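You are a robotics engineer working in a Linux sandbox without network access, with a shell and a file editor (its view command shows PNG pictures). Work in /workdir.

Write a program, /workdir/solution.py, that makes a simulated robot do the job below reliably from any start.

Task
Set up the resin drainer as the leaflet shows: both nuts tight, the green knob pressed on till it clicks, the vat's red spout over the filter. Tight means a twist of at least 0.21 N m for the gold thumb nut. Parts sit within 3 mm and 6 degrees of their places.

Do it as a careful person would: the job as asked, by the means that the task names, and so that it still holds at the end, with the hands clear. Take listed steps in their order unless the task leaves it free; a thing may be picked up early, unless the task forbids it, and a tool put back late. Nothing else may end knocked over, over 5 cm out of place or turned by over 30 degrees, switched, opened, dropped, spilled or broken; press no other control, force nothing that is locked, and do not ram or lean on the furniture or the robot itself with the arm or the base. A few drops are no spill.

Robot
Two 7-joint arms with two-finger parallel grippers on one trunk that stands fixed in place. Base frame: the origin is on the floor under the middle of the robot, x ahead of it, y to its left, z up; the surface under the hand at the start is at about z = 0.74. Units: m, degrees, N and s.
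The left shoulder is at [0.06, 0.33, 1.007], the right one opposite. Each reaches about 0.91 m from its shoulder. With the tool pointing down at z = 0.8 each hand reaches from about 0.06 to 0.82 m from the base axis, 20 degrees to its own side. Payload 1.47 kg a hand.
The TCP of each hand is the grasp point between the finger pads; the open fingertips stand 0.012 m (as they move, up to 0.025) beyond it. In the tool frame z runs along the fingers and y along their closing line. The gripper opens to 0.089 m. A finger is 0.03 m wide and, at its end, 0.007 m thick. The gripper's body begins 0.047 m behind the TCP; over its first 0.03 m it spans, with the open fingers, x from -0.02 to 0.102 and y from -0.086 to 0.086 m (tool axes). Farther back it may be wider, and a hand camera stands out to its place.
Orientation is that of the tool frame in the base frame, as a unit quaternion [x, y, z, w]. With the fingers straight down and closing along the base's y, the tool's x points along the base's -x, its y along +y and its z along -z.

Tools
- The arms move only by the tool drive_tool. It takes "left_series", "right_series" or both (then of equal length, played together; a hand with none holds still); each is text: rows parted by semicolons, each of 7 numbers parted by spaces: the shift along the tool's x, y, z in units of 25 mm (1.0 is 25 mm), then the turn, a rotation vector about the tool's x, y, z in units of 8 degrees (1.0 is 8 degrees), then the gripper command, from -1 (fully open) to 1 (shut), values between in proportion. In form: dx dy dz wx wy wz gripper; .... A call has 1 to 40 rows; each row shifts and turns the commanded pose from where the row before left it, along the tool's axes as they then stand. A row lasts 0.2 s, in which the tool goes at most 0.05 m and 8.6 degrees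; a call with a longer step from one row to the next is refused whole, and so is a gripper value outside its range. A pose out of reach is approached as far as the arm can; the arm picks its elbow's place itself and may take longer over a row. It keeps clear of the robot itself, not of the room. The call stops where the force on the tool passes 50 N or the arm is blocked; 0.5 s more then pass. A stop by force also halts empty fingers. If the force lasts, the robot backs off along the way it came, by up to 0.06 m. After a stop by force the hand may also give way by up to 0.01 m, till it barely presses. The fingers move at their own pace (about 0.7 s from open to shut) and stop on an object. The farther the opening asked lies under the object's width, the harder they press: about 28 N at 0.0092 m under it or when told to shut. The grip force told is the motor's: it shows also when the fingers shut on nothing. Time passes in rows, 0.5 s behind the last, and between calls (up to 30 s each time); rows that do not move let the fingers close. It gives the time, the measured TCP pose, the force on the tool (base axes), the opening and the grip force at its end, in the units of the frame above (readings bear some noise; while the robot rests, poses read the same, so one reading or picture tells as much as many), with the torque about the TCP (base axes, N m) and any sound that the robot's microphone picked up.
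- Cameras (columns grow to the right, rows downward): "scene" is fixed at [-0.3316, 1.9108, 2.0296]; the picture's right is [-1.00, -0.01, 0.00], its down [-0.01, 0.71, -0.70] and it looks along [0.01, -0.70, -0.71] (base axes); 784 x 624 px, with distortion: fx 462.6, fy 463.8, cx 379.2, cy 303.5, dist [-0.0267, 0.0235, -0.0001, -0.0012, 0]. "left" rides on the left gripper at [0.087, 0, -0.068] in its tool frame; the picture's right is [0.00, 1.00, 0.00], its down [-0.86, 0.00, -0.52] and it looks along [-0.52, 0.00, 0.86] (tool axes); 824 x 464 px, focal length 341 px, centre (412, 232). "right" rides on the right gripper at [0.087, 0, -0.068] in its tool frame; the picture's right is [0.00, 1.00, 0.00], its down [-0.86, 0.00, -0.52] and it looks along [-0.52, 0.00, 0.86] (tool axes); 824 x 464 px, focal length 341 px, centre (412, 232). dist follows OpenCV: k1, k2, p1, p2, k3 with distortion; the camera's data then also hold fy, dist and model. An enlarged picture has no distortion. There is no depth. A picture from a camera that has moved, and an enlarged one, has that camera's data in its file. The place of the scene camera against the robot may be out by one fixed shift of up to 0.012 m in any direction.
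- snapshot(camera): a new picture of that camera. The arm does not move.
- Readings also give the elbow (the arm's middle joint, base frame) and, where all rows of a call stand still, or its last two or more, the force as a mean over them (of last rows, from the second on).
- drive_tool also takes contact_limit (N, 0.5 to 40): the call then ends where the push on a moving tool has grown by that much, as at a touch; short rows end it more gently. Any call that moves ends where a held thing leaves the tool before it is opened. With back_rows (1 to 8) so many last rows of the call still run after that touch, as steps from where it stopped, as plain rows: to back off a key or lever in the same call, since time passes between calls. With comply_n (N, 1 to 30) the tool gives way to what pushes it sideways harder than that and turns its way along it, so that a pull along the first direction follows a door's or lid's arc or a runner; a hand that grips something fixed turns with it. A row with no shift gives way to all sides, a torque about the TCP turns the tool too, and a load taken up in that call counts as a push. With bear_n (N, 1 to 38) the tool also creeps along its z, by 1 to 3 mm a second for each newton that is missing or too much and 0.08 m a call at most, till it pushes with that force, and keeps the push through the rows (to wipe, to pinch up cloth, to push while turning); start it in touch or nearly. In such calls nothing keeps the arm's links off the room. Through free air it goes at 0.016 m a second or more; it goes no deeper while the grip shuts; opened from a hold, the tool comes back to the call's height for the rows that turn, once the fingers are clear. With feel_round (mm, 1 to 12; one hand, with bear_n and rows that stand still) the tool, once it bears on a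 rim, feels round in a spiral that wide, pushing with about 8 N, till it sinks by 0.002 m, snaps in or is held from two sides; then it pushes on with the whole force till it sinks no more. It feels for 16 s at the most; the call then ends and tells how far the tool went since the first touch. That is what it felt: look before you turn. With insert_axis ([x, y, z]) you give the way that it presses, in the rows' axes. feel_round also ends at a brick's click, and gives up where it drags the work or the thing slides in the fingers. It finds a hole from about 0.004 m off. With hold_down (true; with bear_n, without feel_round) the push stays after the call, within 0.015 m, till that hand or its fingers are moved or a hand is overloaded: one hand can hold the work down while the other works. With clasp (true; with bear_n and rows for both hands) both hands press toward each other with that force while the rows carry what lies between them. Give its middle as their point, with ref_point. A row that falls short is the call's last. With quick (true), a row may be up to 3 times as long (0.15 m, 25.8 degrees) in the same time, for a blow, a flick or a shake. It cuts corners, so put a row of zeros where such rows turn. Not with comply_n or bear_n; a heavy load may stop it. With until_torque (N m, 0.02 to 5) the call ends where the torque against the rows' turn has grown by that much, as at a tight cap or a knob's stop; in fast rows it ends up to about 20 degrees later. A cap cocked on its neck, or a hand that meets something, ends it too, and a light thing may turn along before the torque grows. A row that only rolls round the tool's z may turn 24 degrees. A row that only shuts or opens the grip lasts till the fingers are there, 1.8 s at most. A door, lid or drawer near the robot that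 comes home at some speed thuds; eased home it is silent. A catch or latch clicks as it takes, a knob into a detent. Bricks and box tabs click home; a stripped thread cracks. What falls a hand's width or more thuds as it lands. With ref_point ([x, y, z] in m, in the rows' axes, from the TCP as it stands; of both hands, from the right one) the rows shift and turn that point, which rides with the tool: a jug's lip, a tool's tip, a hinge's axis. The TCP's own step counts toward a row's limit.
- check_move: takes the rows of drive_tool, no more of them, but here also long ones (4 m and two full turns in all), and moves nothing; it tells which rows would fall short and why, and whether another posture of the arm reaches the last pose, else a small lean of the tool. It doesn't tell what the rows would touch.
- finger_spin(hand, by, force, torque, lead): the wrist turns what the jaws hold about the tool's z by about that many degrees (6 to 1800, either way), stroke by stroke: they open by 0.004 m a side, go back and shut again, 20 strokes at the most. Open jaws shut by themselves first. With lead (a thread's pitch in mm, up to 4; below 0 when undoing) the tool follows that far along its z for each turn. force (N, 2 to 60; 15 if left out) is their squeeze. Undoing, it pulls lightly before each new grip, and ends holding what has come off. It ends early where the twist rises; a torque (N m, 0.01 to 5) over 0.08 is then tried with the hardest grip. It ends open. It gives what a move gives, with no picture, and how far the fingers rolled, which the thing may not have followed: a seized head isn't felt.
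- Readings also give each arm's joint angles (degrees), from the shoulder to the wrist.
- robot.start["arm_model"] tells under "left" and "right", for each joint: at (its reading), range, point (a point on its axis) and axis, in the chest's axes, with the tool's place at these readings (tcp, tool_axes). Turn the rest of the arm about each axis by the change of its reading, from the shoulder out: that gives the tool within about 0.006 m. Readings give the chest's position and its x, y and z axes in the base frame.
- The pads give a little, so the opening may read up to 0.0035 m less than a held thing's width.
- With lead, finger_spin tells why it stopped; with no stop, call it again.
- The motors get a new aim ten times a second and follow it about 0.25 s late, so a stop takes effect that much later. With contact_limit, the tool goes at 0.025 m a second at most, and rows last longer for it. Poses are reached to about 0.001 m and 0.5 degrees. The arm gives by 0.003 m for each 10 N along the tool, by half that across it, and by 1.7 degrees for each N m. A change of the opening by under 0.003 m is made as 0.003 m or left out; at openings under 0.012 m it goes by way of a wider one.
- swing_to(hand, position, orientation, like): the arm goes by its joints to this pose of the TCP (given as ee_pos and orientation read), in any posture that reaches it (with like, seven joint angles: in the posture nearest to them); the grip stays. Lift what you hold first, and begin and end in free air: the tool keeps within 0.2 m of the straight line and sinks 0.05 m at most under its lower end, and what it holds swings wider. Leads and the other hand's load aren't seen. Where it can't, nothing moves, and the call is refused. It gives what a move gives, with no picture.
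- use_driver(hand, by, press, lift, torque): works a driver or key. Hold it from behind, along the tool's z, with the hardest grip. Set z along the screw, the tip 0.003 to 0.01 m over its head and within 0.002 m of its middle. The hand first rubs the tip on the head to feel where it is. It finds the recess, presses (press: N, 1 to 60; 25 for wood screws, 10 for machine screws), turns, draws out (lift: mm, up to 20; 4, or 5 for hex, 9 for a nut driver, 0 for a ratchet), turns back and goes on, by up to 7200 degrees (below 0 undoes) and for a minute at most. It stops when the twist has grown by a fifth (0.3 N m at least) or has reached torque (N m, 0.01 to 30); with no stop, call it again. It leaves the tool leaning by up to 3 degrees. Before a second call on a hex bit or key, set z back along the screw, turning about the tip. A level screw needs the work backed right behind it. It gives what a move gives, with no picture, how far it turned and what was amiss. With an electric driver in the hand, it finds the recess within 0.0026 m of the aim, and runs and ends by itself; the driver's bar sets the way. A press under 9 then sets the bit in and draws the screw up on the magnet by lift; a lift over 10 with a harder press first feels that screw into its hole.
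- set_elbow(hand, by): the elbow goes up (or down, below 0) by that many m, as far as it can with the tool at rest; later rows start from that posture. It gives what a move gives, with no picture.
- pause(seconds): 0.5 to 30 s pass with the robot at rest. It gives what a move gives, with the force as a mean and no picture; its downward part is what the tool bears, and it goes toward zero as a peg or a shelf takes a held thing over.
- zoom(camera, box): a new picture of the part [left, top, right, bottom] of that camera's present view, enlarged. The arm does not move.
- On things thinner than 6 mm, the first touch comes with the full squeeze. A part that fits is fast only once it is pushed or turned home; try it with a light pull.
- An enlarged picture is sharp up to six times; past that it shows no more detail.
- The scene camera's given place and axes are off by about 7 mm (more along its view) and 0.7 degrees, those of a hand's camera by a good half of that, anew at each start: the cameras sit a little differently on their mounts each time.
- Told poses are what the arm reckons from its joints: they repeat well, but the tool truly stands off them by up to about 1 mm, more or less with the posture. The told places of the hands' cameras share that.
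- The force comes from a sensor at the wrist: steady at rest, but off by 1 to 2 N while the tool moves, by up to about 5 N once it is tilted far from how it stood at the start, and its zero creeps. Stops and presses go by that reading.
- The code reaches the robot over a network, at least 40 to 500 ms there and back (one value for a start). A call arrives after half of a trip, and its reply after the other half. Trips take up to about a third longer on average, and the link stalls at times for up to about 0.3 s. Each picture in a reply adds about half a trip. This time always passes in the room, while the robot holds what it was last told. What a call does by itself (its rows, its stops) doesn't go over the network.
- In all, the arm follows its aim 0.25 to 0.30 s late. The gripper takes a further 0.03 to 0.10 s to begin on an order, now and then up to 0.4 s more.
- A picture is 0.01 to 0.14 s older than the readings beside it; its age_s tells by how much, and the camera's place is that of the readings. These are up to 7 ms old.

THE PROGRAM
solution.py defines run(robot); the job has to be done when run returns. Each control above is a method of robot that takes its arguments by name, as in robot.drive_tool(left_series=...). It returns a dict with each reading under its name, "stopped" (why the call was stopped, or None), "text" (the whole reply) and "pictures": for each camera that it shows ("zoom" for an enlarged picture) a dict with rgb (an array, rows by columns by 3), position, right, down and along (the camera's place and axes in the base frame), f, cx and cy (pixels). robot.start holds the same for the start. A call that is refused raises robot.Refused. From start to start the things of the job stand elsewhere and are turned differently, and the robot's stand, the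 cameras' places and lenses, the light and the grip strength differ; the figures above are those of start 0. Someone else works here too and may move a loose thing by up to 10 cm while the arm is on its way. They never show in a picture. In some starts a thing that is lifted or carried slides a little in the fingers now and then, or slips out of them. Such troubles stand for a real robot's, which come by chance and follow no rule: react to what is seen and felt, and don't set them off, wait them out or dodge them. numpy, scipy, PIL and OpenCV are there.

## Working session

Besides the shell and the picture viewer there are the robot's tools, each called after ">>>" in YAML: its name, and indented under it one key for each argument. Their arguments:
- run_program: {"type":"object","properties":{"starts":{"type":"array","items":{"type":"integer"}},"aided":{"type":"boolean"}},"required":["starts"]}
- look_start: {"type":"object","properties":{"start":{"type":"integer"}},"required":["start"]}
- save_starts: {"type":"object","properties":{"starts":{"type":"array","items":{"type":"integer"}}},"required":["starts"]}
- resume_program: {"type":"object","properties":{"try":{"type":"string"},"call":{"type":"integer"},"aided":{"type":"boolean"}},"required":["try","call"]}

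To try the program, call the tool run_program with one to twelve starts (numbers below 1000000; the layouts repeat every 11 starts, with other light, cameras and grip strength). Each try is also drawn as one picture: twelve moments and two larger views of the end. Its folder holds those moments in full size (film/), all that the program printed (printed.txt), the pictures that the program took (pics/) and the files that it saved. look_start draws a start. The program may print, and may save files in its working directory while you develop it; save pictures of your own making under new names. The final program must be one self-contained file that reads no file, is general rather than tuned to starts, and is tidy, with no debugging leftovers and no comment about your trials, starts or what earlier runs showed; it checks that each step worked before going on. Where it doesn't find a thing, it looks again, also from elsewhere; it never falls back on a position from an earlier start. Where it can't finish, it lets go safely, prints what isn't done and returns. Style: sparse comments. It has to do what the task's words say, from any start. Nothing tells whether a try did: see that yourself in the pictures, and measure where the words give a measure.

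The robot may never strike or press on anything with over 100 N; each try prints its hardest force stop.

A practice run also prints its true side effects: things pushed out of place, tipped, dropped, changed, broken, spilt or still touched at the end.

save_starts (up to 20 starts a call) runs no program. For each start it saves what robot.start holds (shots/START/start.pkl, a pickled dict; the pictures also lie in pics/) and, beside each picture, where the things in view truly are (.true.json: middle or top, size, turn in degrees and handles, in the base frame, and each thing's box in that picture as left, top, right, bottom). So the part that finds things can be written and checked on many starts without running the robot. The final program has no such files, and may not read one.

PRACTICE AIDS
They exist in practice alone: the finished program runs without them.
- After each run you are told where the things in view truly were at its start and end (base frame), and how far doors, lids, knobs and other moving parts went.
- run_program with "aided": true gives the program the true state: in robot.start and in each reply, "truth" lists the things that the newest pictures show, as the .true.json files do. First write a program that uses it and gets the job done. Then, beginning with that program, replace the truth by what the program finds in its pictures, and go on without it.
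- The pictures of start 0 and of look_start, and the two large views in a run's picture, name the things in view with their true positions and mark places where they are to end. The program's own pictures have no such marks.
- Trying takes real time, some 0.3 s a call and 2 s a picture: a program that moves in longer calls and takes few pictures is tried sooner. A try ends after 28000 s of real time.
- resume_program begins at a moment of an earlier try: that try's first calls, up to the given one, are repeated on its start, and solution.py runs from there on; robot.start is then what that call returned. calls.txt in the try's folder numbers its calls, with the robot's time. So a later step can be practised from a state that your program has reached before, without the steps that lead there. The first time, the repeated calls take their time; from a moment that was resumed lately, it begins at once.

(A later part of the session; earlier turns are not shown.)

```bash
cd /workdir && cat src/a_math.py src/c_shape.py src/d_parts.py
```

```text
import cv2
import numpy as np
from scipy.sparse.csgraph import dijkstra
from scipy.spatial.transform import Rotation

HANDS = ("left", "right")
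X, Y, Z = np.eye(3)
BENCH = 0.74
WIDEST = 0.0888
EYE, GAZE = np.array([0.087, 0.0, -0.068]), np.array([-0.52, 0.0, 0.86])


class Trouble(Exception):
    """A step went wrong; the caller looks again and retries."""


class Moved(Trouble):
    """Something is not where the plan had it."""


def other(hand):
    return HANDS[hand == "left"]


# ---------------------------------------------------------------- frames

def spin(i, j, degrees):
    a = np.radians(np.asarray(degrees, float))
    m = np.zeros(a.shape + (4, 4))
    m[...] = np.eye(4)
    m[..., i, i] = m[..., j, j] = np.cos(a)
    m[..., j, i] = np.sin(a)
    m[..., i, j] = -np.sin(a)
    return m


def rot_x(degrees):
    return spin(1, 2, degrees)


def rot_y(degrees):
    return spin(2, 0, degrees)


def rot_z(degrees):
    return spin(0, 1, degrees)


def shift(x=0.0, y=0.0, z=0.0):
    x, y, z = np.broadcast_arrays(x, y, z)
    m = np.zeros(x.shape + (4, 4))
    m[...] = np.eye(4)
    m[..., 0, 3], m[..., 1, 3], m[..., 2, 3] = x, y, z
    return m


def frame(position, axes):
    m = np.eye(4)
    m[:3, :3], m[:3, 3] = axes, position
    return m


def twist(v):
    return frame(v[:3], Rotation.from_rotvec(v[3:]).as_matrix())


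def inverse(m):
    return np.linalg.inv(m)


def apply(m, points):
    return points @ np.swapaxes(m[..., :3, :3], -1, -2) + m[..., None, :3, 3]


def unit(v):
    return v / np.maximum(np.linalg.norm(v, axis=-1, keepdims=True), 1e-12)


def wrap(degrees, period=360.0):
    return (degrees + period / 2) % period - period / 2


def heading(m):
    return np.degrees(np.arctan2(m[1, 0], m[0, 0]))


def lean(m):
    return np.degrees(np.arccos(np.clip(m[2, 2], -1, 1)))


def turn_between(a, b):
    return Rotation.from_matrix(a[:3, :3].T @ b[:3, :3]).as_rotvec()


def apart(a, b):
    return np.linalg.norm(a[:3, 3] - b[:3, 3])


def blend(a, b, s):
    turned = a[:3, :3] @ Rotation.from_rotvec(turn_between(a, b) * s).as_matrix()
    return frame(a[:3, 3] * (1 - s) + b[:3, 3] * s, turned)


def hand_down(yaw=0.0, pitch=0.0):
    """Tool pointing down, its camera facing toward yaw; pitch lifts the fingers that way."""
    return rot_z(yaw) @ rot_y(180.0 - np.asarray(pitch, float))


# ---------------------------------------------------------------- shapes (built in mm, kept in m)

def loop(outline, z):
    outline = np.asarray(outline, float)
    return np.column_stack([outline, np.full(len(outline), z)])


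def oblong(dx, dy):
    return np.array([[1, 1], [-1, 1], [-1, -1], [1, -1]]) * [dx / 2, dy / 2]


def lathe(*profile, at=(0, 0), sides=36):
    """Surface through (radius, z) points, listed outward and upward from the underside."""
    a = np.arange(sides) * 2 * np.pi / sides
    return np.array([loop(r * np.column_stack([np.cos(a), np.sin(a)]) + at, z) for r, z in profile])


def stack(*profile, at=(0, 0)):
    """The same through (dx, dy, z) rectangles."""
    return np.array([loop(oblong(dx, dy) + at, z) for dx, dy, z in profile])


def bar(*profile):
    """The same through (dx, dy, corner radius, z) rectangles with rounded corners."""
    a = np.radians(np.arange(4)[:, None] * 90 + np.linspace(0, 90, 4))
    arcs = np.stack([np.cos(a), np.sin(a)], -1)
    return np.array([loop((oblong(dx - 2 * r, dy - 2 * r)[:, None] + r * arcs).reshape(-1, 2), z)
                     for dx, dy, r, z in profile])


def prism(outline, low, high):
    middle = np.zeros_like(outline, float) + np.mean(outline, axis=0)
    return np.array([loop(middle, low), loop(outline, low), loop(outline, high), loop(middle, high)])


def brick(dx, dy, low, high, at=(0, 0)):
    return prism(oblong(dx, dy) + at, low, high)


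def slab(outline_yz, x, thickness):
    return np.roll(prism(np.array(outline_yz, float), x - thickness / 2, x + thickness / 2), 1, axis=2)


class Mesh:
    """Triangles to hide things with, and the edges that may show in a picture."""

    def __init__(self, *pieces):
        triangles, edges, sides = [], [], []
        for a in pieces:
            a = a / 1000.0
            b = np.roll(a, -1, axis=1)
            normal = unit(np.cross(b[1:] - a[:-1], a[1:] - b[:-1]))
            triangles += [np.stack([a[:-1], b[:-1], b[1:]], 2), np.stack([a[:-1], b[1:], a[1:]], 2)]
            edges += [np.stack([a[1:-1], b[1:-1]], 2), np.stack([a[:-1], a[1:]], 2)]
            sides += [np.stack([normal[:-1], normal[1:]], 2), np.stack([np.roll(normal, 1, axis=1), normal], 2)]
        triangles, self.edges, self.sides = (np.concatenate([v.reshape(-1, *v.shape[2:]) for v in group])
                                             for group in (triangles, edges, sides))
        normals = np.cross(triangles[:, 1] - triangles[:, 0], triangles[:, 2] - triangles[:, 0])
        areas = np.linalg.norm(normals, axis=1)
        self.triangles, self.normals, self.areas = triangles[areas > 1e-9], unit(normals[areas > 1e-9]), areas[areas > 1e-9]
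        self.sharp = (self.sides[:, 0] * self.sides[:, 1]).sum(1) < 0.75
        self.points = np.unique(self.triangles.reshape(-1, 3).round(5), axis=0)
        self.middle = (self.points.min(0) + self.points.max(0)) / 2
        self.radius = np.linalg.norm(self.points - self.middle, axis=1).max()

    def facing(self, eye):
        """Triangles that face the eye and edges that show to it."""
        front = ((eye - self.edges[:, :1]) * self.sides).sum(2) > 0
        shown = (front[:, 0] != front[:, 1]) | (self.sharp & front[:, 0])
        return self.triangles[((eye - self.triangles[:, 0]) * self.normals).sum(1) > 0], np.flatnonzero(shown)

    def scatter(self, count):
        """Points spread evenly over the surface, and their normals."""
        k = np.arange(count) + 0.5
        i = np.searchsorted(np.cumsum(self.areas) / self.areas.sum(), k / count)
        u, v = np.sqrt(k * 0.7548777 % 1)[:, None], (k * 0.5698403 % 1)[:, None]
        t = self.triangles[i]
        return t[:, 0] * (1 - u) + t[:, 1] * u * (1 - v) + t[:, 2] * u * v, self.normals[i]


class Wire(Mesh):
    """Bare lines, for an outline that is always seen from the same place."""

    def __init__(self, *lines):
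        super().__init__(*[np.array([line, line], float) + [[[0, 0, 0]], [[0.1, 0, 0]]] for line in lines])
        self.edges = np.concatenate([np.stack([line[:-1], line[1:]], 1) for line in lines]) / 1000

    def facing(self, eye):
        return self.triangles[:0], np.arange(len(self.edges))


def fingertip(opening):
    """How far the fingertips stand beyond the TCP."""
    return 0.055 * np.sqrt(1 - ((opening - 0.018) / 0.11) ** 2) - 0.030


def finger_mesh(opening, grow=0.0):
    w, tip, pieces = opening * 500, fingertip(opening) * 1000, []
    for s in (1, -1):
        pieces += [brick(30 + 2 * grow, 7 + 2 * grow, tip - 42, tip + grow, (0, s * (w + 3.5))),
                   brick(30 + 2 * grow, 14 + 2 * grow, tip - 42, tip - 10 + grow, (0, s * (w + 7))),
                   brick(30 + 2 * grow, 28 + 2 * grow, tip - 64, tip - 42 + grow, (0, s * (w + 11)))]
    return Mesh(*pieces)


# ---------------------------------------------------------------- the kit

def box(dx, dy, low, high, at=(0, 0), corner=0.0, under=np.eye(4)):
    """A solid to keep clear of: (pose, half sizes and corner radius)."""
    return (under @ shift(at[0] / 1000, at[1] / 1000, (low + high) / 2000),
            np.array([dx / 2, dy / 2, (high - low) / 2, corner]) / 1000)


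def drum(radius, low, high, at=(0, 0)):
    return box(2 * radius, 2 * radius, low, high, at, radius)


def mm(x=0.0, y=0.0, z=0.0):
    return shift(x / 1000, y / 1000, z / 1000)


class Grip:
    """A way to hold a part: the tool's pose in the part's frame once the fingers are shut on it."""

    def __init__(self, width, low, tilt, cost=0.0, at=np.eye(4), beyond=18.0):
        self.width, self.tilt = width / 1000, tilt
        self.wide, self.loose = min(self.width + 0.016, WIDEST), min(self.width + 0.01, WIDEST)
        self.cost = cost + abs(tilt) / 30 + max(tilt, 0) / 90
        sin = np.sin(np.radians(tilt))
        tips = mm(beyond * sin, 0, low + 15 * abs(sin)) @ hand_down(0, tilt)
        self.pose = at @ tips @ shift(0, 0, -fingertip(self.width))


def grips(width, low, tilts, cost=0.0, **place):
    return [Grip(width, low, tilt, cost, **place) for tilt in tilts]


def shallow(width, low, cost=1.0, **place):
    """Grips that reach only just past the axis, for a part that lies on its side or stands far off."""
    return grips(width, low, (45, -45, 55, -55, 65, -65), cost, beyond=3, **place)


def from_below(width, top):
    """The same for a part that lies on its head."""
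    return shallow(width, 2, 2.0, at=mm(z=top) @ rot_x(180))


class Part:
    """symmetry: how many turns about z look alike. rests: its poses on the bench, upright first."""

    def __init__(self, colours, pieces, solids, symmetry=1, holds=(), rests=()):
        mesh = (Mesh if solids else Wire)(*pieces)
        self.colours, self.mesh, self.solids = colours, mesh, solids
        self.symmetry, self.grips = symmetry, list(holds)
        self.round = symmetry > 4
        self.rests = [np.eye(4)]
        for turn in rests:
            x, y, _ = turn[:3, :3] @ mesh.middle
            self.rests.append(shift(-x, -y, -apply(turn, mesh.points)[:, 2].min()) @ turn)
        self.skin, self.facing = mesh.scatter(160)


def hole(radius, z, at):
    return lathe((radius + 0.5, z), (radius, z), (radius, z - 3), at=at)


def socket(dx, dy, inner_x, inner_y, top, at):
    return stack((0, 0, 14), (dx, dy, 14), (dx, dy, top), (inner_x, inner_y, top), (inner_x, inner_y, 14), at=at)


def ring(outer, inner, top, at):
    return lathe((0, 14), (outer, 14), (outer, top), (inner, top), (inner, 14), at=at)


SLOT, PEG, BOTTLE_RING, SPINDLE_RING = (-118, -40), (-66, -56), (0, -40), (100, -40)
SOCKETS = ((-92, 40), (92, 40))
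BLOCK_HOLES = ((-85, 45), (-20, 45))
RAMP = mm(0, -60.0, 9.4) @ rot_x(25)
TUBE = lathe((17.4, 0), (28.8, 0), (28.8, 110), (17.4, 110), (17.4, 0))
ROUND = 24
BRIGHT = ("cap", "scraper", "funnel", "filter", "knob", "cradle")
TILTS = (0, 15, -15, 30, -30, 45, -45, -55, 65, -65, -78, 90, -90)
MILD, STEEP = TILTS[:7], (65, -65, 90, -90)
ON_SIDE, HEAD_DOWN = rot_y(-90), rot_y(180)

PARTS = {
    "base": Part(
        ("grey", "black"),
        [stack((0, 0, 0), (280, 160, 0), (280, 160, 11.5), (279.3, 159.3, 12.8), (277.5, 157.5, 13.7), (275, 155, 14),
               (0, 0, 14)),
         socket(16, 62, 4.7, 51.3, 41.6, SLOT), lathe((0, 14), (13, 14), (13, 22.8), (0, 22.8), at=PEG),
         ring(32, 29, 26, BOTTLE_RING), ring(30.1, 16.3, 30, SPINDLE_RING),
         *[socket(32, 32, 20.7, 20.7, 35.6, at) for at in SOCKETS]],
        [box(280, 160, 0, 14), box(16, 62, 12, 42, SLOT), drum(13, 12, 23, PEG), drum(32, 12, 26, BOTTLE_RING),
         drum(30, 12, 30, SPINDLE_RING), *[box(32, 32, 12, 36, at) for at in SOCKETS]]),
    "block": Part(
        ("wood", "cream"),
        [brick(250, 150, 0, 34), hole(28, 34, (15, -38)), hole(10.4, 34, (-80, -38)), hole(17, 34, (45, 45))],
        [box(250, 150, 0, 34)]),
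    "scraper": Part(
        ("orange", "red"),
        [stack((0, 0, 0), (4, 49.5, 0), (4, 49.5, 36.6), (4, 20.6, 56.3), (0, 0, 56.3)),
         bar((0, 0, 0, 56.3), (9.4, 18.2, 1, 56.3), (12.4, 21.2, 2.5, 58.3), (12.4, 21.2, 2.5, 121.8),
             (10.9, 19.7, 2, 123.2), (8.4, 17.2, 1, 123.8), (0, 0, 0, 123.8))],
        [box(4, 50, 0, 54), box(12, 21, 54, 124)], 2,
        grips(12.6, 84, TILTS, at=rot_z(90)) + grips(21.2, 84, MILD, 1.5)
        + grips(21.2, 64, (45, -45, 65, -65, 90, -90), 1.5, beyond=-8), [rot_y(-92)]),
    "cap": Part(
        ("red", "pink"), [lathe((0, 16), (14.2, 16), (14.2, 0), (16.5, 0), (16.5, 18.2), (0, 18.2))],
        [drum(16.5, 0, 18.2)], ROUND, grips(33, 3.5, TILTS) + shallow(33, 2) + from_below(33, 18.2), [ON_SIDE, HEAD_DOWN]),
    "spindle": Part(
        ("wood",), [lathe((0, 0), (16, 0), (16, 127.8), (13.1, 132), (6, 132), (6, 140.6), (4.5, 143), (0, 143))],
        [drum(16, 0, 132), drum(6, 132, 143)], ROUND,
        grips(32, 88, TILTS, beyond=12) + shallow(32, 72) + grips(32, 58, STEEP, 1, beyond=7), [ON_SIDE]),
    "bottle": Part(
        ("black", "white"), [lathe((0, 0), (27.1, 0), (27.1, 69.6), (13.6, 79.8), (13.6, 100), (10.1, 100), (10.1, 60))],
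        [drum(27, 0, 72), drum(20, 72, 78), drum(13.5, 78, 100)], ROUND,
        grips(54, 42, TILTS) + grips(27, 82, TILTS, 0.8) + shallow(27, 81), [ON_SIDE]),
    "funnel": Part(
        ("blue",),
        [lathe((0, 0), (9.4, 0), (9.4, 17.8), (15, 17.8), (15, 20.9), (11.7, 20.9), (30, 45), (30, 55), (27.6, 55),
               (27.6, 46), (8, 21))],
        [drum(9, 0, 18), drum(15, 18, 27), drum(21, 27, 34), drum(26, 34, 40), drum(30, 40, 55)], ROUND,
        grips(60, 38, TILTS) + shallow(60, 33) + grips(30, -10, (65, -65), 1, beyond=5) + from_below(60, 55), [rot_y(-65), HEAD_DOWN, ON_SIDE]),
    "roll": Part(
        ("white",), [TUBE], [drum(29, 0, 110)], ROUND,
        grips(58, 72, TILTS) + grips(58, 42, STEEP, 1) + shallow(58, 72), [ON_SIDE]),
    "pinched roll": Part(("white",), [TUBE * [1, 0.93, 1]], [drum(29, 0, 110)], ROUND),
    "knob": Part(
        ("lime",), [lathe((0, 11), (6.2, 11), (6.2, 0), (21, 0), (21, 10.8), (19, 16), (10, 18), (0, 18.7))],
        [drum(21, 0, 18)], ROUND, grips(42, 3, TILTS) + shallow(42, 2) + from_below(42, 18.7), [HEAD_DOWN, ON_SIDE]),
    "filter": Part(
        ("pink",),
        [lathe((0, 0), (10, 0), (24, 18), (27, 18), (27, 27), (30.1, 27), (30.1, 38.2), (24.2, 38.2), (24.2, 18.5),
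               (0, 5))],
        [drum(18, 0, 10), drum(27, 10, 27), drum(30, 27, 38)], ROUND,
        grips(60, 29, TILTS) + shallow(60, 24) + from_below(60, 38.2), [rot_y(-47), HEAD_DOWN, ON_SIDE]),
    "post": Part(
        ("wood", "grey", "black"),
        [brick(19.4, 19.4, 0, 161.7), lathe((0, 161.7), (3.8, 161.7), (3.8, 181), (3, 183), (0, 183), sides=18)],
        [box(20, 20, 0, 162), drum(4, 162, 184)], 4,
        grips(20, 126, TILTS, beyond=7) + grips(20, 85, (45, -45, *STEEP), 1, beyond=-4), [ON_SIDE]),
    "cradle": Part(
        ("yellow",),
        [brick(214, 36, 0, 7.6)] + [piece for s in (1, -1) for piece in (
            hole(4.7, 7.6, (s * 92, 0)), brick(4.8, 26.8, 7.6, 55, (s * 49.5, 0)),
            slab([(-60, 0), (45, 0), (45, 58.3), (-60, 9.4)], s * 28.5, 13),
            slab([(-74, 0), (-60, 0), (-60, 9.4), (-65.9, 22), (-74, 18.7)], s * 28.5, 13))],
        [box(214, 36, 0, 8)] + [solid for s in (1, -1) for solid in (
            box(5, 27, 0, 55, (s * 49.5, 0)), box(13, 14, 0, 22, (s * 28.5, -67)),
            box(13, 35, 0, 25, (s * 28.5, -42.5)), box(13, 35, 0, 42, (s * 28.5, -7.5)),
            box(13, 35, 0, 58, (s * 28.5, 27.5)))], 1,
        [grip for s in (1, -1) for width, low, x, y, cost in (
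            (70, 14, 0, 32, 0), (70, 4, 0, -35, 1), (13, 22, 28.5, 32, 1.5), (13, 22, -28.5, 32, 1.5))
         for grip in grips(width, low, -s * np.sign(y) * np.array([0, 15, 30, 45, 55]), cost,
                           at=mm(x, y) @ rot_z(90 * s), beyond=0)]
        + [grip for yaw in (0, 180) for grip in grips(36, 2.5, (0,), 1.0, at=rot_z(yaw))]),
    "nut": Part(
        ("wood", "yellow", "orange"), [lathe((4, 0), (8.4, 0), (8.4, 4.6), (13.8, 4.6), (13.8, 14.5), (4, 14.5), (4, 0))],
        [drum(14, 0, 14.5)], ROUND, grips(27.3, 5, TILTS) + shallow(27.3, 2) + from_below(27.3, 14.5), [ON_SIDE, HEAD_DOWN]),
    "vat": Part(
        ("black", "grey"),
        [stack((0, 0, 0), (91.8, 140, 0), (91.8, 140, 27.7), (68.2, 116.2, 27.7), (68.2, 116.2, 3.3), (0, 0, 3.3)),
         brick(26, 13, 15, 17.6, (0, -76.5))],
        [box(92, 140, 0, 3.3), box(26, 13, 12, 22, (0, -76.5))]
        + [solid for s in (1, -1) for solid in (box(12, 140, 0, 27, (s * 40, 0)), box(92, 12, 0, 27, (0, s * 64)))], 1,
        [grip for yaw in (0, 180) for grip in grips(12, 7, MILD, 0.5, at=mm(0, 64) @ rot_z(yaw), beyond=12)]
        + [grip for yaw in (90, 270) for s in (1, -1) for y, cost in ((30, 0.2), (0, 0), (-30, 0.2)) for grip in grips(
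            12, 7, (0, 25, -25, 45, -45, 55, -55), cost, at=mm(s * 40, y) @ rot_z(yaw), beyond=0)],
        [HEAD_DOWN]),
    "leaflet": Part(
        ("white",), [slab([(-100, 2), (-98, 2), (50, 260), (48, 260)], 0, 421)],
        [box(430, 20, 0, 308, under=mm(0, -97) @ rot_x(-29.5)), box(430, 200, 0, 25), box(430, 130, 0, 140, (0, 35))]),
    "fingers": Part(
        ("black",),
        [np.array(line) * [1, s, 1] for s in (1, -1) for line in (
            [(-14.4, 44.45, -25), (-14.4, 44.45, 10.9), (13, 44.45, 10.9)],
            [(14.25, 47, 11.4), (14.25, 52.4, 11.4), (14.25, 52.4, 0)], [(12.2, 55.2, -4), (12.2, 55.2, -23)])], []),
}


class Seat:
    """A part's place on its parent, how deep it goes in (mm), and its play there (mm and degrees)."""

    def __init__(self, parent, at, depth, play):
        self.parent, self.at, self.depth, self.play = parent, at, depth / 1000, play


SEATS = {
    "cap": Seat("base", mm(*PEG, 14), 9, (1, 1, 0.5, 0.5, 0.5, 0)),
    "scraper": Seat("base", mm(*SLOT, 14), 28, (0.5, 0.7, 0.5, 1.5, 1.5, 1)),
    "bottle": Seat("base", mm(*BOTTLE_RING, 14), 12, (1, 1, 0, 0, 0, 0)),
    "spindle": Seat("base", mm(*SPINDLE_RING, 14), 16, (0.4, 0.4, 0, 0.6, 0.6, 0)),
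    "funnel": Seat("bottle", mm(z=82), 18, (1, 1, 0.3, 0.7, 0.7, 0)),
    "roll": Seat("spindle", mm(z=16), 127, (1, 1, 0.3, 0.4, 0.4, 0)),
    "filter": Seat("funnel", mm(z=28), 27, (0.7, 0.7, 0.3, 0.7, 0.7, 0)),
    "knob": Seat("spindle", mm(z=132.2), 11, (1, 1, 0.5, 0, 0, 0)),
    "post1": Seat("base", mm(*SOCKETS[0], 14), 22, (0.3, 0.3, 0, 0.8, 0.8, 1.2)),
    "post2": Seat("base", mm(*SOCKETS[1], 14), 22, (0.3, 0.3, 0, 0.8, 0.8, 1.2)),
    "cradle": Seat("base", mm(0, 40, 176), 21, (2, 2, 0.5, 0.8, 0.3, 1.2)),
    "nut1": Seat("cradle", mm(-92, 0, 7.7), 14, (1, 1, 0.5, 0, 0, 0)),
    "nut2": Seat("cradle", mm(92, 0, 7.7), 14, (1, 1, 0.5, 0, 0, 0)),
    "vat": Seat("cradle", RAMP @ mm(0, 70, 0), 25, (1, 2, 0.4, 0.4, 0.4, 1)),
}
STUD, THREAD, LEAD, SPOUT = np.array([0, 0, 0.183]), 0.008, 0.00125, np.array([0, -0.0765, 0.018])


def kind(name):
    return name.rstrip("12")


def part(name):
    return PARTS[kind(name)]


def alike(name, pose):
    """All poses of the thing that come to the same."""
    count = part(name).symmetry
    return pose @ rot_z(np.arange(count) * 360 / count)


def alike_within(name, a, b, distance):
    """Whether two poses of the thing differ by less than distance at every point."""
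    skin = part(name).skin
    return np.linalg.norm(apply(alike(name, a), skin) - apply(b, skin), axis=2).max(1).min() < distance


def middle(name, pose):
    return apply(pose, part(name).mesh.middle[None])[0]


def span(name, pose):
    """The heights of the thing's lowest and highest points."""
    heights = apply(pose, part(name).mesh.points)[:, 2]
    return heights.min(), heights.max()


def skin_balls(name, pose):
    return np.column_stack([apply(pose, part(name).skin), np.full(len(part(name).skin), 0.002)])
```

```bash
cd /workdir && cat src/e_view.py src/i_fit.py
```

```text
# ---------------------------------------------------------------- pictures and edge fitting

# Each colour is a stretch in (log R/G, log B/G), counted from the bench's green.
HUES = {"bench": ((-0.08, -0.04), (0.05, 0.04)), "blue": ((0.08, 0.38), (-0.2, 0.9)),
        "lime": ((-0.05, -0.38), (-0.12, -0.9)), "pink": ((0.58, 0.24), (0.95, 0.38)),
        "red": ((0.88, 0.11), (1.5, 0.05)), "orange": ((0.8, -0.1), (0.95, -0.7)),
        "yellow": ((0.5, -0.4), (0.48, -1.2)), "wood": ((0.44, -0.07), (0.58, -0.2)),
        "grey": ((0.26, 0.2), (0.4, 0.08)), "cream": ((0.33, 0.04), (0.38, -0.04))}


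def hue_table():
    grid = np.stack(np.meshgrid(*[np.arange(-100, 100) / 50] * 2, indexing="ij"), -1)
    likeness = {}
    for name, ends in HUES.items():
        a, b = np.array(ends)
        share = np.clip((grid - a) @ (b - a) / ((b - a) ** 2).sum(), 0, 1)[..., None]
        likeness[name] = np.exp(-np.linalg.norm(grid - a - share * (b - a), axis=-1) / 0.03)
    total = sum(likeness.values())
    return {name: (value / total).astype(np.float32).ravel() for name, value in likeness.items()}


HUE_TABLE = hue_table()


class Lens:
    """What is learnt about a hand camera: how it truly sits, and how it renders the bench."""

    def __init__(self):
        self.mount, self.green = np.eye(4), None


class View:
    """One picture of a hand camera."""

    def __init__(self, picture, lens, tool, opening, arm):
        self.lens, self.tool, self.arm = lens, tool, arm
        self.told = frame(picture["position"], Rotation.from_matrix(np.column_stack(
            [picture["right"], picture["down"], picture["along"]])).as_matrix())
        self.f, self.centre = picture["f"], np.array([picture["cx"], picture["cy"]]) - 0.5
        self.picture, self.rgb = picture, picture["rgb"]
        self.size = np.array(self.rgb.shape[1::-1])
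        smooth = cv2.GaussianBlur(self.rgb.astype(np.float32), (0, 0), 0.8)
        tone = np.sqrt(smooth + 8.0)
        self.tone = 2.0 * tone - 1.3 * tone.mean(2, keepdims=True)
        self.screens = [(finger_mesh(opening, 1.5), tool)]
        logs = np.log(cv2.GaussianBlur(smooth, (0, 0), 0.8) + 6.0)
        if lens.green is None:
            uv = self.project(np.mgrid[0.25:1:40j, -0.45:0.45:40j, BENCH:BENCH:1j].reshape(3, -1).T)[0]
            seen = logs[tuple(uv[self.inside(uv)].astype(int).T[::-1])]
            greenness = seen[:, 1] - seen[:, 0]
            lens.green = np.median(seen[greenness > np.percentile(greenness, 50)], axis=0)
        logs -= lens.green
        cell = np.clip((logs[..., ::2] - logs[..., 1:2]) * 50 + 100.5, 0, 199).astype(np.uint16)
        self.hue, self.light = cell[..., 0] * 200 + cell[..., 1], logs[..., 1].astype(np.float16)

    @property
    def camera(self):
        return self.told @ self.lens.mount

    def colour(self, names, where=...):
        """How much each pixel looks like one of the colours."""
        hue, light = self.hue[where], self.light[where].astype(np.float32)
        likeness = [HUE_TABLE[name][hue] for name in names if name in HUES]
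        if "black" in names:
            likeness.append(np.clip((-0.55 - light) / 0.2, 0, 1) * (1 - HUE_TABLE["bench"][hue]))
        if "white" in names:
            likeness.append(np.clip((light + 0.25) / 0.2, 0, 1) * HUE_TABLE["grey"][hue] + HUE_TABLE["cream"][hue])
        return np.minimum(sum(likeness), 1)

    def project(self, points):
        camera = self.camera
        local = (points - camera[:3, 3]) @ camera[:3, :3]
        return self.f * local[..., :2] / np.maximum(local[..., 2:], 1e-3) + self.centre, local[..., 2]

    def inside(self, uv, border=0):
        return ((uv >= border) & (uv <= self.size - 1 - border)).all(-1)

    def faces(self, mesh, pose):
        uv, depth = self.project(apply(pose, mesh.points))
        return (depth > 0.03).any() and (uv.max(0) > 0).all() and (uv.min(0) < self.size).all()

    def eye(self, pose):
        return (inverse(pose) @ self.camera)[:3, 3]

    def shaded(self, points, balls):
        """Which points (rows) lie behind which balls (columns)."""
        eye = self.camera[:3, 3]
        rays, centres = points - eye, balls[:, :3] - eye
        along = unit(rays) @ centres.T
        return (((centres ** 2).sum(1) - along ** 2 < balls[:, 3] ** 2) & (along > -balls[:, 3])
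                & (along - balls[:, 3] < np.linalg.norm(rays, axis=1)[:, None]))

    def hidden(self, points, bodies):
        """Which points lie behind the robot or one of the (mesh, pose) bodies."""
        uv, depth = self.project(points)
        out, bodies = self.shaded(points, self.arm).any(1), self.screens + bodies
        bounds = np.array([[*apply(pose, mesh.middle[None])[0], mesh.radius] for mesh, pose in bodies])
        for k in np.flatnonzero(self.shaded(points, bounds).any(0)):
            mesh, pose = bodies[k]
            t, z = self.project(apply(pose, mesh.facing(self.eye(pose))[0]))
            t, z = t[z.min(1) > 0.005], z[z.min(1) > 0.005]
            if not len(t):
                continue
            near = np.flatnonzero(~out & ((uv >= t.min((0, 1))) & (uv <= t.max((0, 1)))).all(1))
            corners = np.concatenate([t, np.ones((len(t), 3, 1))], 2)
            flat = np.abs(np.linalg.det(corners)) < 1e-3
            if not len(near) or flat.all():
                continue
            weights = np.linalg.inv(corners[~flat]).transpose(2, 1, 0).astype(np.float32)
            w = np.column_stack([uv[near], np.ones(len(near))]).astype(np.float32) @ weights
            i, j = np.nonzero(w.min(0) >= 0)
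            nearness = (w[:, i, j].T / z[~flat][j]).sum(1)
            out[near[i[nearness * (depth[near[i]] - 0.002) > 1]]] = True
        return out

    def cover(self, bodies, balls=()):
        """A mask of the bodies and balls, a little wide."""
        mask = np.zeros(self.hue.shape, np.uint8)
        for mesh, pose in bodies:
            t, z = self.project(apply(pose, mesh.facing(self.eye(pose))[0]))
            for corners in t[z.min(1) > 0.005].round().astype(np.int32):
                cv2.fillConvexPoly(mask, corners, 1)
        for ball in balls:
            uv, depth = self.project(ball[:3])
            if depth > ball[3]:
                cv2.circle(mask, (int(uv[0]), int(uv[1])), int(1.2 * self.f * ball[3] / depth), 1, -1)
        return cv2.dilate(mask, np.ones((7, 7), np.uint8)).astype(np.float32)

    def plan(self, image, z, corner, cell, shape):
        """The image as it lies on the level z: rows along x, columns along y."""
        camera = self.camera
        lens = np.array([[self.f, 0, self.centre[0]], [0, self.f, self.centre[1]], [0, 0, 1]])
        warp = lens @ camera[:3, :3].T @ np.column_stack([Y * cell, X * cell, [*corner, z] - camera[:3, 3]])
        ahead = warp[2, 0] * np.arange(shape[1]) + warp[2, 1] * np.arange(shape[0])[:, None] + warp[2, 2] > 0.03
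        flat = cv2.warpPerspective(image, warp, shape[::-1], flags=cv2.INTER_LINEAR | cv2.WARP_INVERSE_MAP)
        return flat * ahead[..., None]

    def sample(self, image, uv):
        uv = uv.astype(np.float32)
        return cv2.remap(image, uv[..., 0], uv[..., 1], cv2.INTER_LINEAR, borderMode=cv2.BORDER_REPLICATE)


class Outline:
    """Points on the edges that a body shows in a view, and the contrast met across each.

    With colours, an edge counts only if one of them lies beside it."""

    def __init__(self, view, mesh, pose, others, count=900, colours=()):
        self.view, self.colours = view, colours
        shown = mesh.facing(view.eye(pose))[1]
        uv, depth = view.project(apply(pose, mesh.edges[shown]))
        length = np.linalg.norm(uv[:, 1] - uv[:, 0], axis=1) * (depth.min(1) > 0.03)
        total = np.concatenate([[0], np.cumsum(length)])
        marks = np.arange(1.0, total[-1], max(3.0, total[-1] / 8000))
        k = np.searchsorted(total, marks) - 1
        share = ((marks - total[k]) / length[k])[:, None]
        local = mesh.edges[shown[k], 0] * (1 - share) + mesh.edges[shown[k], 1] * share
        world = apply(pose, local)
        keep = np.flatnonzero(view.inside(view.project(world)[0], 4))
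        keep = keep[::len(keep) // count + 1]
        keep = keep[~view.hidden(world[keep], [(mesh, pose), *others])]
        self.local, self.along = local[keep], unit(uv[k[keep], 1] - uv[k[keep], 0])
        self.across = self.along[:, ::-1] * [1, -1]

    def scan(self, pose, reach):
        """Read the contrast up to reach (m) to both sides of the edges at this pose."""
        view, camera = self.view, self.view.camera
        self.world = apply(pose, self.local)
        uv, depth = view.project(self.world)
        self.scale = view.f / np.maximum(depth, 0.03)
        self.pixels = int(np.clip(reach * np.median(self.scale), 3, 70))
        steps = np.arange(-self.pixels - 1, self.pixels + 2)[:, None]
        line = uv[:, None] + steps * self.across[:, None]
        profile = sum(view.sample(view.tone, line + s * self.along[:, None]) for s in (-1.5, 0, 1.5)) / 3
        self.contrast = np.linalg.norm(profile[:, 2:] - profile[:, :-2], axis=2) * view.inside(line[:, 1:-1], 1)
        if self.colours and len(line):
            where = np.clip(line[:, 1:-1] + 0.5, 0, view.size - 1).astype(int)
            own = cv2.dilate(view.colour(self.colours, (where[..., 1], where[..., 0])), np.ones((1, 5), np.uint8))
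            self.contrast *= np.clip(1 + own - np.median(own.max(1)), 0.02, 1)
        tilt = -(self.across * (uv - view.centre)).sum(1) / view.f
        self.slope = np.column_stack([self.across, tilt]) @ camera[:3, :3].T * self.scale[:, None]

    def jacobian(self, origin):
        """Pixels across each edge per shift and turn of the body about origin."""
        return np.hstack([self.slope, np.cross(self.world - origin, self.slope)])

    def merit(self):
        """How much of an edge there is at each offset."""
        c = self.contrast
        ridge = c - 0.7 * cv2.blur(c, (9, 1))
        return np.sqrt(np.clip(ridge / 1.2, 0, 1)).astype(np.float32)

    def nearest(self):
        """Offset (pixels) of the best edge near each point, and a weight for it."""
        c, rows = self.contrast, np.arange(len(self.contrast))
        offsets = np.arange(1, c.shape[1] - 1) - self.pixels
        peak = (c[:, 1:-1] >= c[:, :-2]) & (c[:, 1:-1] > c[:, 2:])
        score = peak * np.sqrt(c[:, 1:-1]) * np.exp(-(offsets / self.pixels) ** 2)
        k = score.argmax(1)
        a, b, d = c[rows, k], c[rows, k + 1], c[rows, k + 2]
        found = offsets[k] + np.clip(0.5 * (a - d) / np.minimum(a - 2 * b + d, -1e-6), -0.5, 0.5)
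        return found, np.clip((b - 0.2) / 0.5, 0, 1) * peak[rows, k]


# ---------------------------------------------------------------- fitting shapes to pictures

UNITS = np.array([0.001] * 3 + [np.pi / 180] * 3)


class Guess:
    """A thing's pose and its slack: mm along, then degrees about, the axes of a frame."""

    def __init__(self, name, pose, slack, about=None):
        self.name, self.part, self.pose = name, part(name), pose
        about = shift(*pose[:3, 3]) if about is None else about
        self.origin, self.moved = about[:3, 3].copy(), np.zeros(6)
        self.basis = np.kron(np.eye(2), about[:3, :3]) * slack * UNITS
        if self.part.round:
            axis = pose[:3, 2]
            if np.linalg.norm(np.cross(axis, self.origin - pose[:3, 3])) < 0.005:
                self.basis[3:] -= np.outer(axis, axis) @ self.basis[3:]
        self.outlines = []

    def nudge(self, step):
        move = self.basis @ step
        self.pose = shift(*self.origin) @ twist(move) @ shift(*-self.origin) @ self.pose
        self.origin, self.moved = self.origin + move[:3], self.moved + step

    def trace(self, views, others):
        mesh, colours = self.part.mesh, self.part.colours * (self.name in BRIGHT)
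        outlines = (Outline(view, mesh, self.pose, others, colours=colours) for view in views if view.faces(mesh, self.pose))
        self.outlines = [outline for outline in outlines if len(outline.local) >= 8]

    def search(self):
        """Try a grid over the three freedoms that show most, and go to where the edges lie best."""
        if not self.outlines:
            return
        lever = np.hstack([np.ones(3), np.full(3, 0.7 * self.part.mesh.radius)])
        for outline in self.outlines:
            outline.scan(self.pose, 3 * np.linalg.norm(self.basis * lever[:, None], 2))
        slopes = [outline.jacobian(self.origin) @ self.basis for outline in self.outlines]
        stacked = np.concatenate(slopes)
        gains, ways = np.linalg.svd(stacked / np.sqrt(len(stacked)), full_matrices=False)[1:]
        pitch = max(1.0, (np.prod(np.maximum(5 * gains[:3], 1.5)) / 6000) ** (1 / 3))
        ticks = [np.arange(-int(2.5 * gain / pitch), int(2.5 * gain / pitch) + 1) * pitch / max(gain, 1e-6)
                 for gain in gains[:3]]
        steps = np.stack(np.meshgrid(*ticks), -1).reshape(-1, 3) @ ways[:3]
        total, skip = np.zeros(len(steps)), len(stacked) // 900 + 1
        for outline, slope in zip(self.outlines, slopes):
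            merit = cv2.GaussianBlur(outline.merit()[::skip], (9, 1), 0.6 * pitch)
            at = np.clip(steps @ slope[::skip].T + outline.pixels + 0.5, 0, 2 * outline.pixels).astype(np.int32)
            total += merit[np.arange(len(merit)), at].sum(1)
        self.nudge(steps[(total * skip / len(stacked) - 0.004 * ((steps + self.moved) ** 2).sum(1)).argmax()])

    def edges(self):
        """For each outline point: how far off the nearest edge lies (1 is the tolerance), and its weight."""
        found = [np.zeros((2, 0))]
        for outline in self.outlines:
            outline.scan(self.pose, 0.002)
            offset, weight = outline.nearest()
            found.append([np.abs(offset) / (1.0 + 0.0006 * outline.scale), weight])
        return np.hstack(found)

    def support(self):
        """The share of the visible outline that lies on edges."""
        off, weight = self.edges()
        return weight[off < 1].sum() / max(len(off), 1)

    def evidence(self):
        """Outline points that lie on edges, less those that don't: for choosing between poses."""
        off, weight = self.edges()
        return (weight * np.exp(-1.5 * off ** 2) - 0.4).sum()


def settle(guesses, reaches, lenses=()):
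    """Least squares on the edges, for the guesses and for the mounts of the lenses."""
    mount_slack = np.array([4, 4, 4, 0.5, 0.5, 0.5]) * UNITS
    size = 6 * (len(guesses) + len(lenses))
    for reach in reaches:
        rows, offsets, weights, noises = [np.zeros((0, size))], [[]], [[]], [[]]
        for k, guess in enumerate(guesses):
            for outline in guess.outlines:
                outline.scan(guess.pose, reach)
                offset, weight = outline.nearest()
                row = np.zeros((len(offset), size // 6, 6))
                row[:, k] = outline.jacobian(guess.origin) @ guess.basis
                if outline.view.lens in lenses:
                    camera = outline.view.camera
                    row[:, len(guesses) + lenses.index(outline.view.lens)] = (
                        -outline.jacobian(camera[:3, 3]) @ np.kron(np.eye(2), camera[:3, :3]) * mount_slack)
                rows.append(row.reshape(-1, size))
                offsets.append(offset)
                weights.append(weight * min(0.5, np.sqrt(12 / len(offset))))
                noises.append(np.hypot(0.4, max(0.0003, reach / 8) * outline.scale))
        rows, offsets, weights, noises = (np.concatenate(v) for v in (rows, offsets, weights, noises))
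        rows, offsets = rows / noises[:, None], offsets / noises
        moved = np.concatenate([guess.moved for guess in guesses] + [
            np.concatenate([lens.mount[:3, 3], turn_between(np.eye(4), lens.mount)]) / mount_slack for lens in lenses])
        step = np.zeros(size)
        for _ in range(4):
            weighted = rows.T * (weights / (1 + (offsets - rows @ step) ** 2 / 3) ** 1.5)
            step = np.linalg.solve(weighted @ rows + np.eye(size), weighted @ offsets - moved)
        for k, guess in enumerate(guesses):
            guess.nudge(step[6 * k:6 * k + 6])
        for lens, change in zip(lenses, step.reshape(-1, 6)[len(guesses):]):
            lens.mount = lens.mount @ twist(change * mount_slack)


def fit(guess, views, others, first=0.002):
    guess.trace(views, others)
    guess.search()
    guess.trace(views, others)
    settle([guess], (first, 0.002, 0.0015))
    return guess


def tint(name, pose, views, others):
    """Of the thing's visible surface: the shares in its own colours and in the bench's, and its size in points."""
    thing, own, bench = part(name), [], []
    for view in views:
        points = apply(pose, thing.skin[((view.eye(pose) - thing.skin) * thing.facing).sum(1) > 0.3 * np.linalg.norm(view.eye(pose))])
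        uv, depth = view.project(points)
        uv = uv[view.inside(uv, 1) & (depth > 0.03) & ~view.hidden(points, others)]
        where = tuple(uv.round().astype(int).T[::-1])
        own.append(view.colour(thing.colours, where))
        bench.append(view.colour(("bench",), where))
    own, bench = np.concatenate(own), np.concatenate(bench)
    return (own.mean(), bench.mean(), len(own)) if len(own) else (0.0, 0.0, 0)


def spout_shows(pose, views, others):
    """Whether there is red where the vat, lying so, has its spout: from 0 to 1."""
    points = apply(pose, SPOUT + np.mgrid[-0.009:0.009:5j, -0.003:0.003:3j, 0:0:1j].reshape(3, -1).T)
    red = [0.0]
    for view in views:
        uv = view.project(points)[0]
        uv = uv[view.inside(uv, 1) & ~view.hidden(points, others + [(PARTS["vat"].mesh, pose)])]
        if len(uv) > 5:
            red.append(view.colour(("red", "pink", "orange"), tuple(uv.round().astype(int).T[::-1])).mean())
    return min(1.0, 2 * max(red))


# ---------------------------------------------------------------- finding things by their colour

CORNER, CELL, CELLS = np.array([0.1, -0.9]), 0.005, (210, 360)


class Ballot:
    """The pictures' votes on where in space a colour is, known things left out."""

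    def __init__(self, views, colours, known):
        self.views, self.sheets = views, []
        for view in views:
            valid = 1 - view.cover(view.screens, view.arm)
            for name, pose in known.items():
                if view.faces(part(name).mesh, pose):
                    cover = view.cover([(part(name).mesh, pose)])
                    valid *= 1 - cover * (1 if name == "leaflet" else view.colour(part(name).colours))
            vote = 0.65 * view.colour(colours) + 0.35 * (1 - view.colour(("bench",))) * (colours != ("bench",))
            self.sheets.append(np.dstack([vote * valid, valid]))

    def level(self, z):
        votes = sum(view.plan(sheet, z, CORNER, CELL, CELLS) for view, sheet in zip(self.views, self.sheets))
        return (votes[..., 0] / (votes[..., 1] + 0.4)).astype(np.float32)

    def candidates(self, name, rest, allowed, count):
        """The places where the thing's shape, resting so, holds most votes: (score, pose)."""
        thing = part(name)
        points = apply(rest, thing.mesh.points)
        low, high = points[:, 2].min(), points[:, 2].max()
        layers = int(np.clip((high - low) / 0.012, 2, 5))
        heights = low + (np.arange(layers) + 0.5) / layers * (high - low)
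        half = int(np.hypot(*points[:, :2].T).max() / CELL) + 5
        grid = np.mgrid[-half:half + 1, -half:half + 1].reshape(2, -1).T * CELL
        solid = Obstacle(thing.solids, rest)
        gaps = np.array([solid.gaps(np.column_stack([grid, np.full(len(grid), z), np.zeros(len(grid))])[:, None])
                         for z in heights]).reshape(layers, 2 * half + 1, -1)
        body = (gaps < 0.001).astype(np.float32)
        around = cv2.floodFill((gaps.min(0) < 0.004).astype(np.uint8), None, (0, 0), 2)[1] == 2
        halo = around & (gaps.min(0) < 0.018)
        kernels = (body / body.sum() - halo / halo.sum() / layers).astype(np.float32)
        levels = [self.level(BENCH + z) for z in heights]
        upright = abs(rest[2, 2]) > 0.999
        yaws = [0] if thing.round and upright else np.arange(0, 360, 7.5 if half > 20 else 15)
        scores = np.array([allowed * sum(
            cv2.filter2D(level, -1, cv2.warpAffine(kernel, cv2.getRotationMatrix2D((half, half), yaw, 1), kernel.shape))
            for level, kernel in zip(levels, kernels)) for yaw in yaws])
        found = []
        for _ in range(count):
            k, i, j = np.unravel_index(scores.argmax(), scores.shape)
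            found.append((scores[k, i, j], shift(*CORNER + np.array([i, j]) * CELL, BENCH) @ rot_z(yaws[k]) @ rest))
            near = max(4, half // 3)
            scores[np.abs(wrap(np.array(yaws) - yaws[k])) < 50, max(i - near, 0):i + near, max(j - near, 0):j + near] = 0
        return found
```

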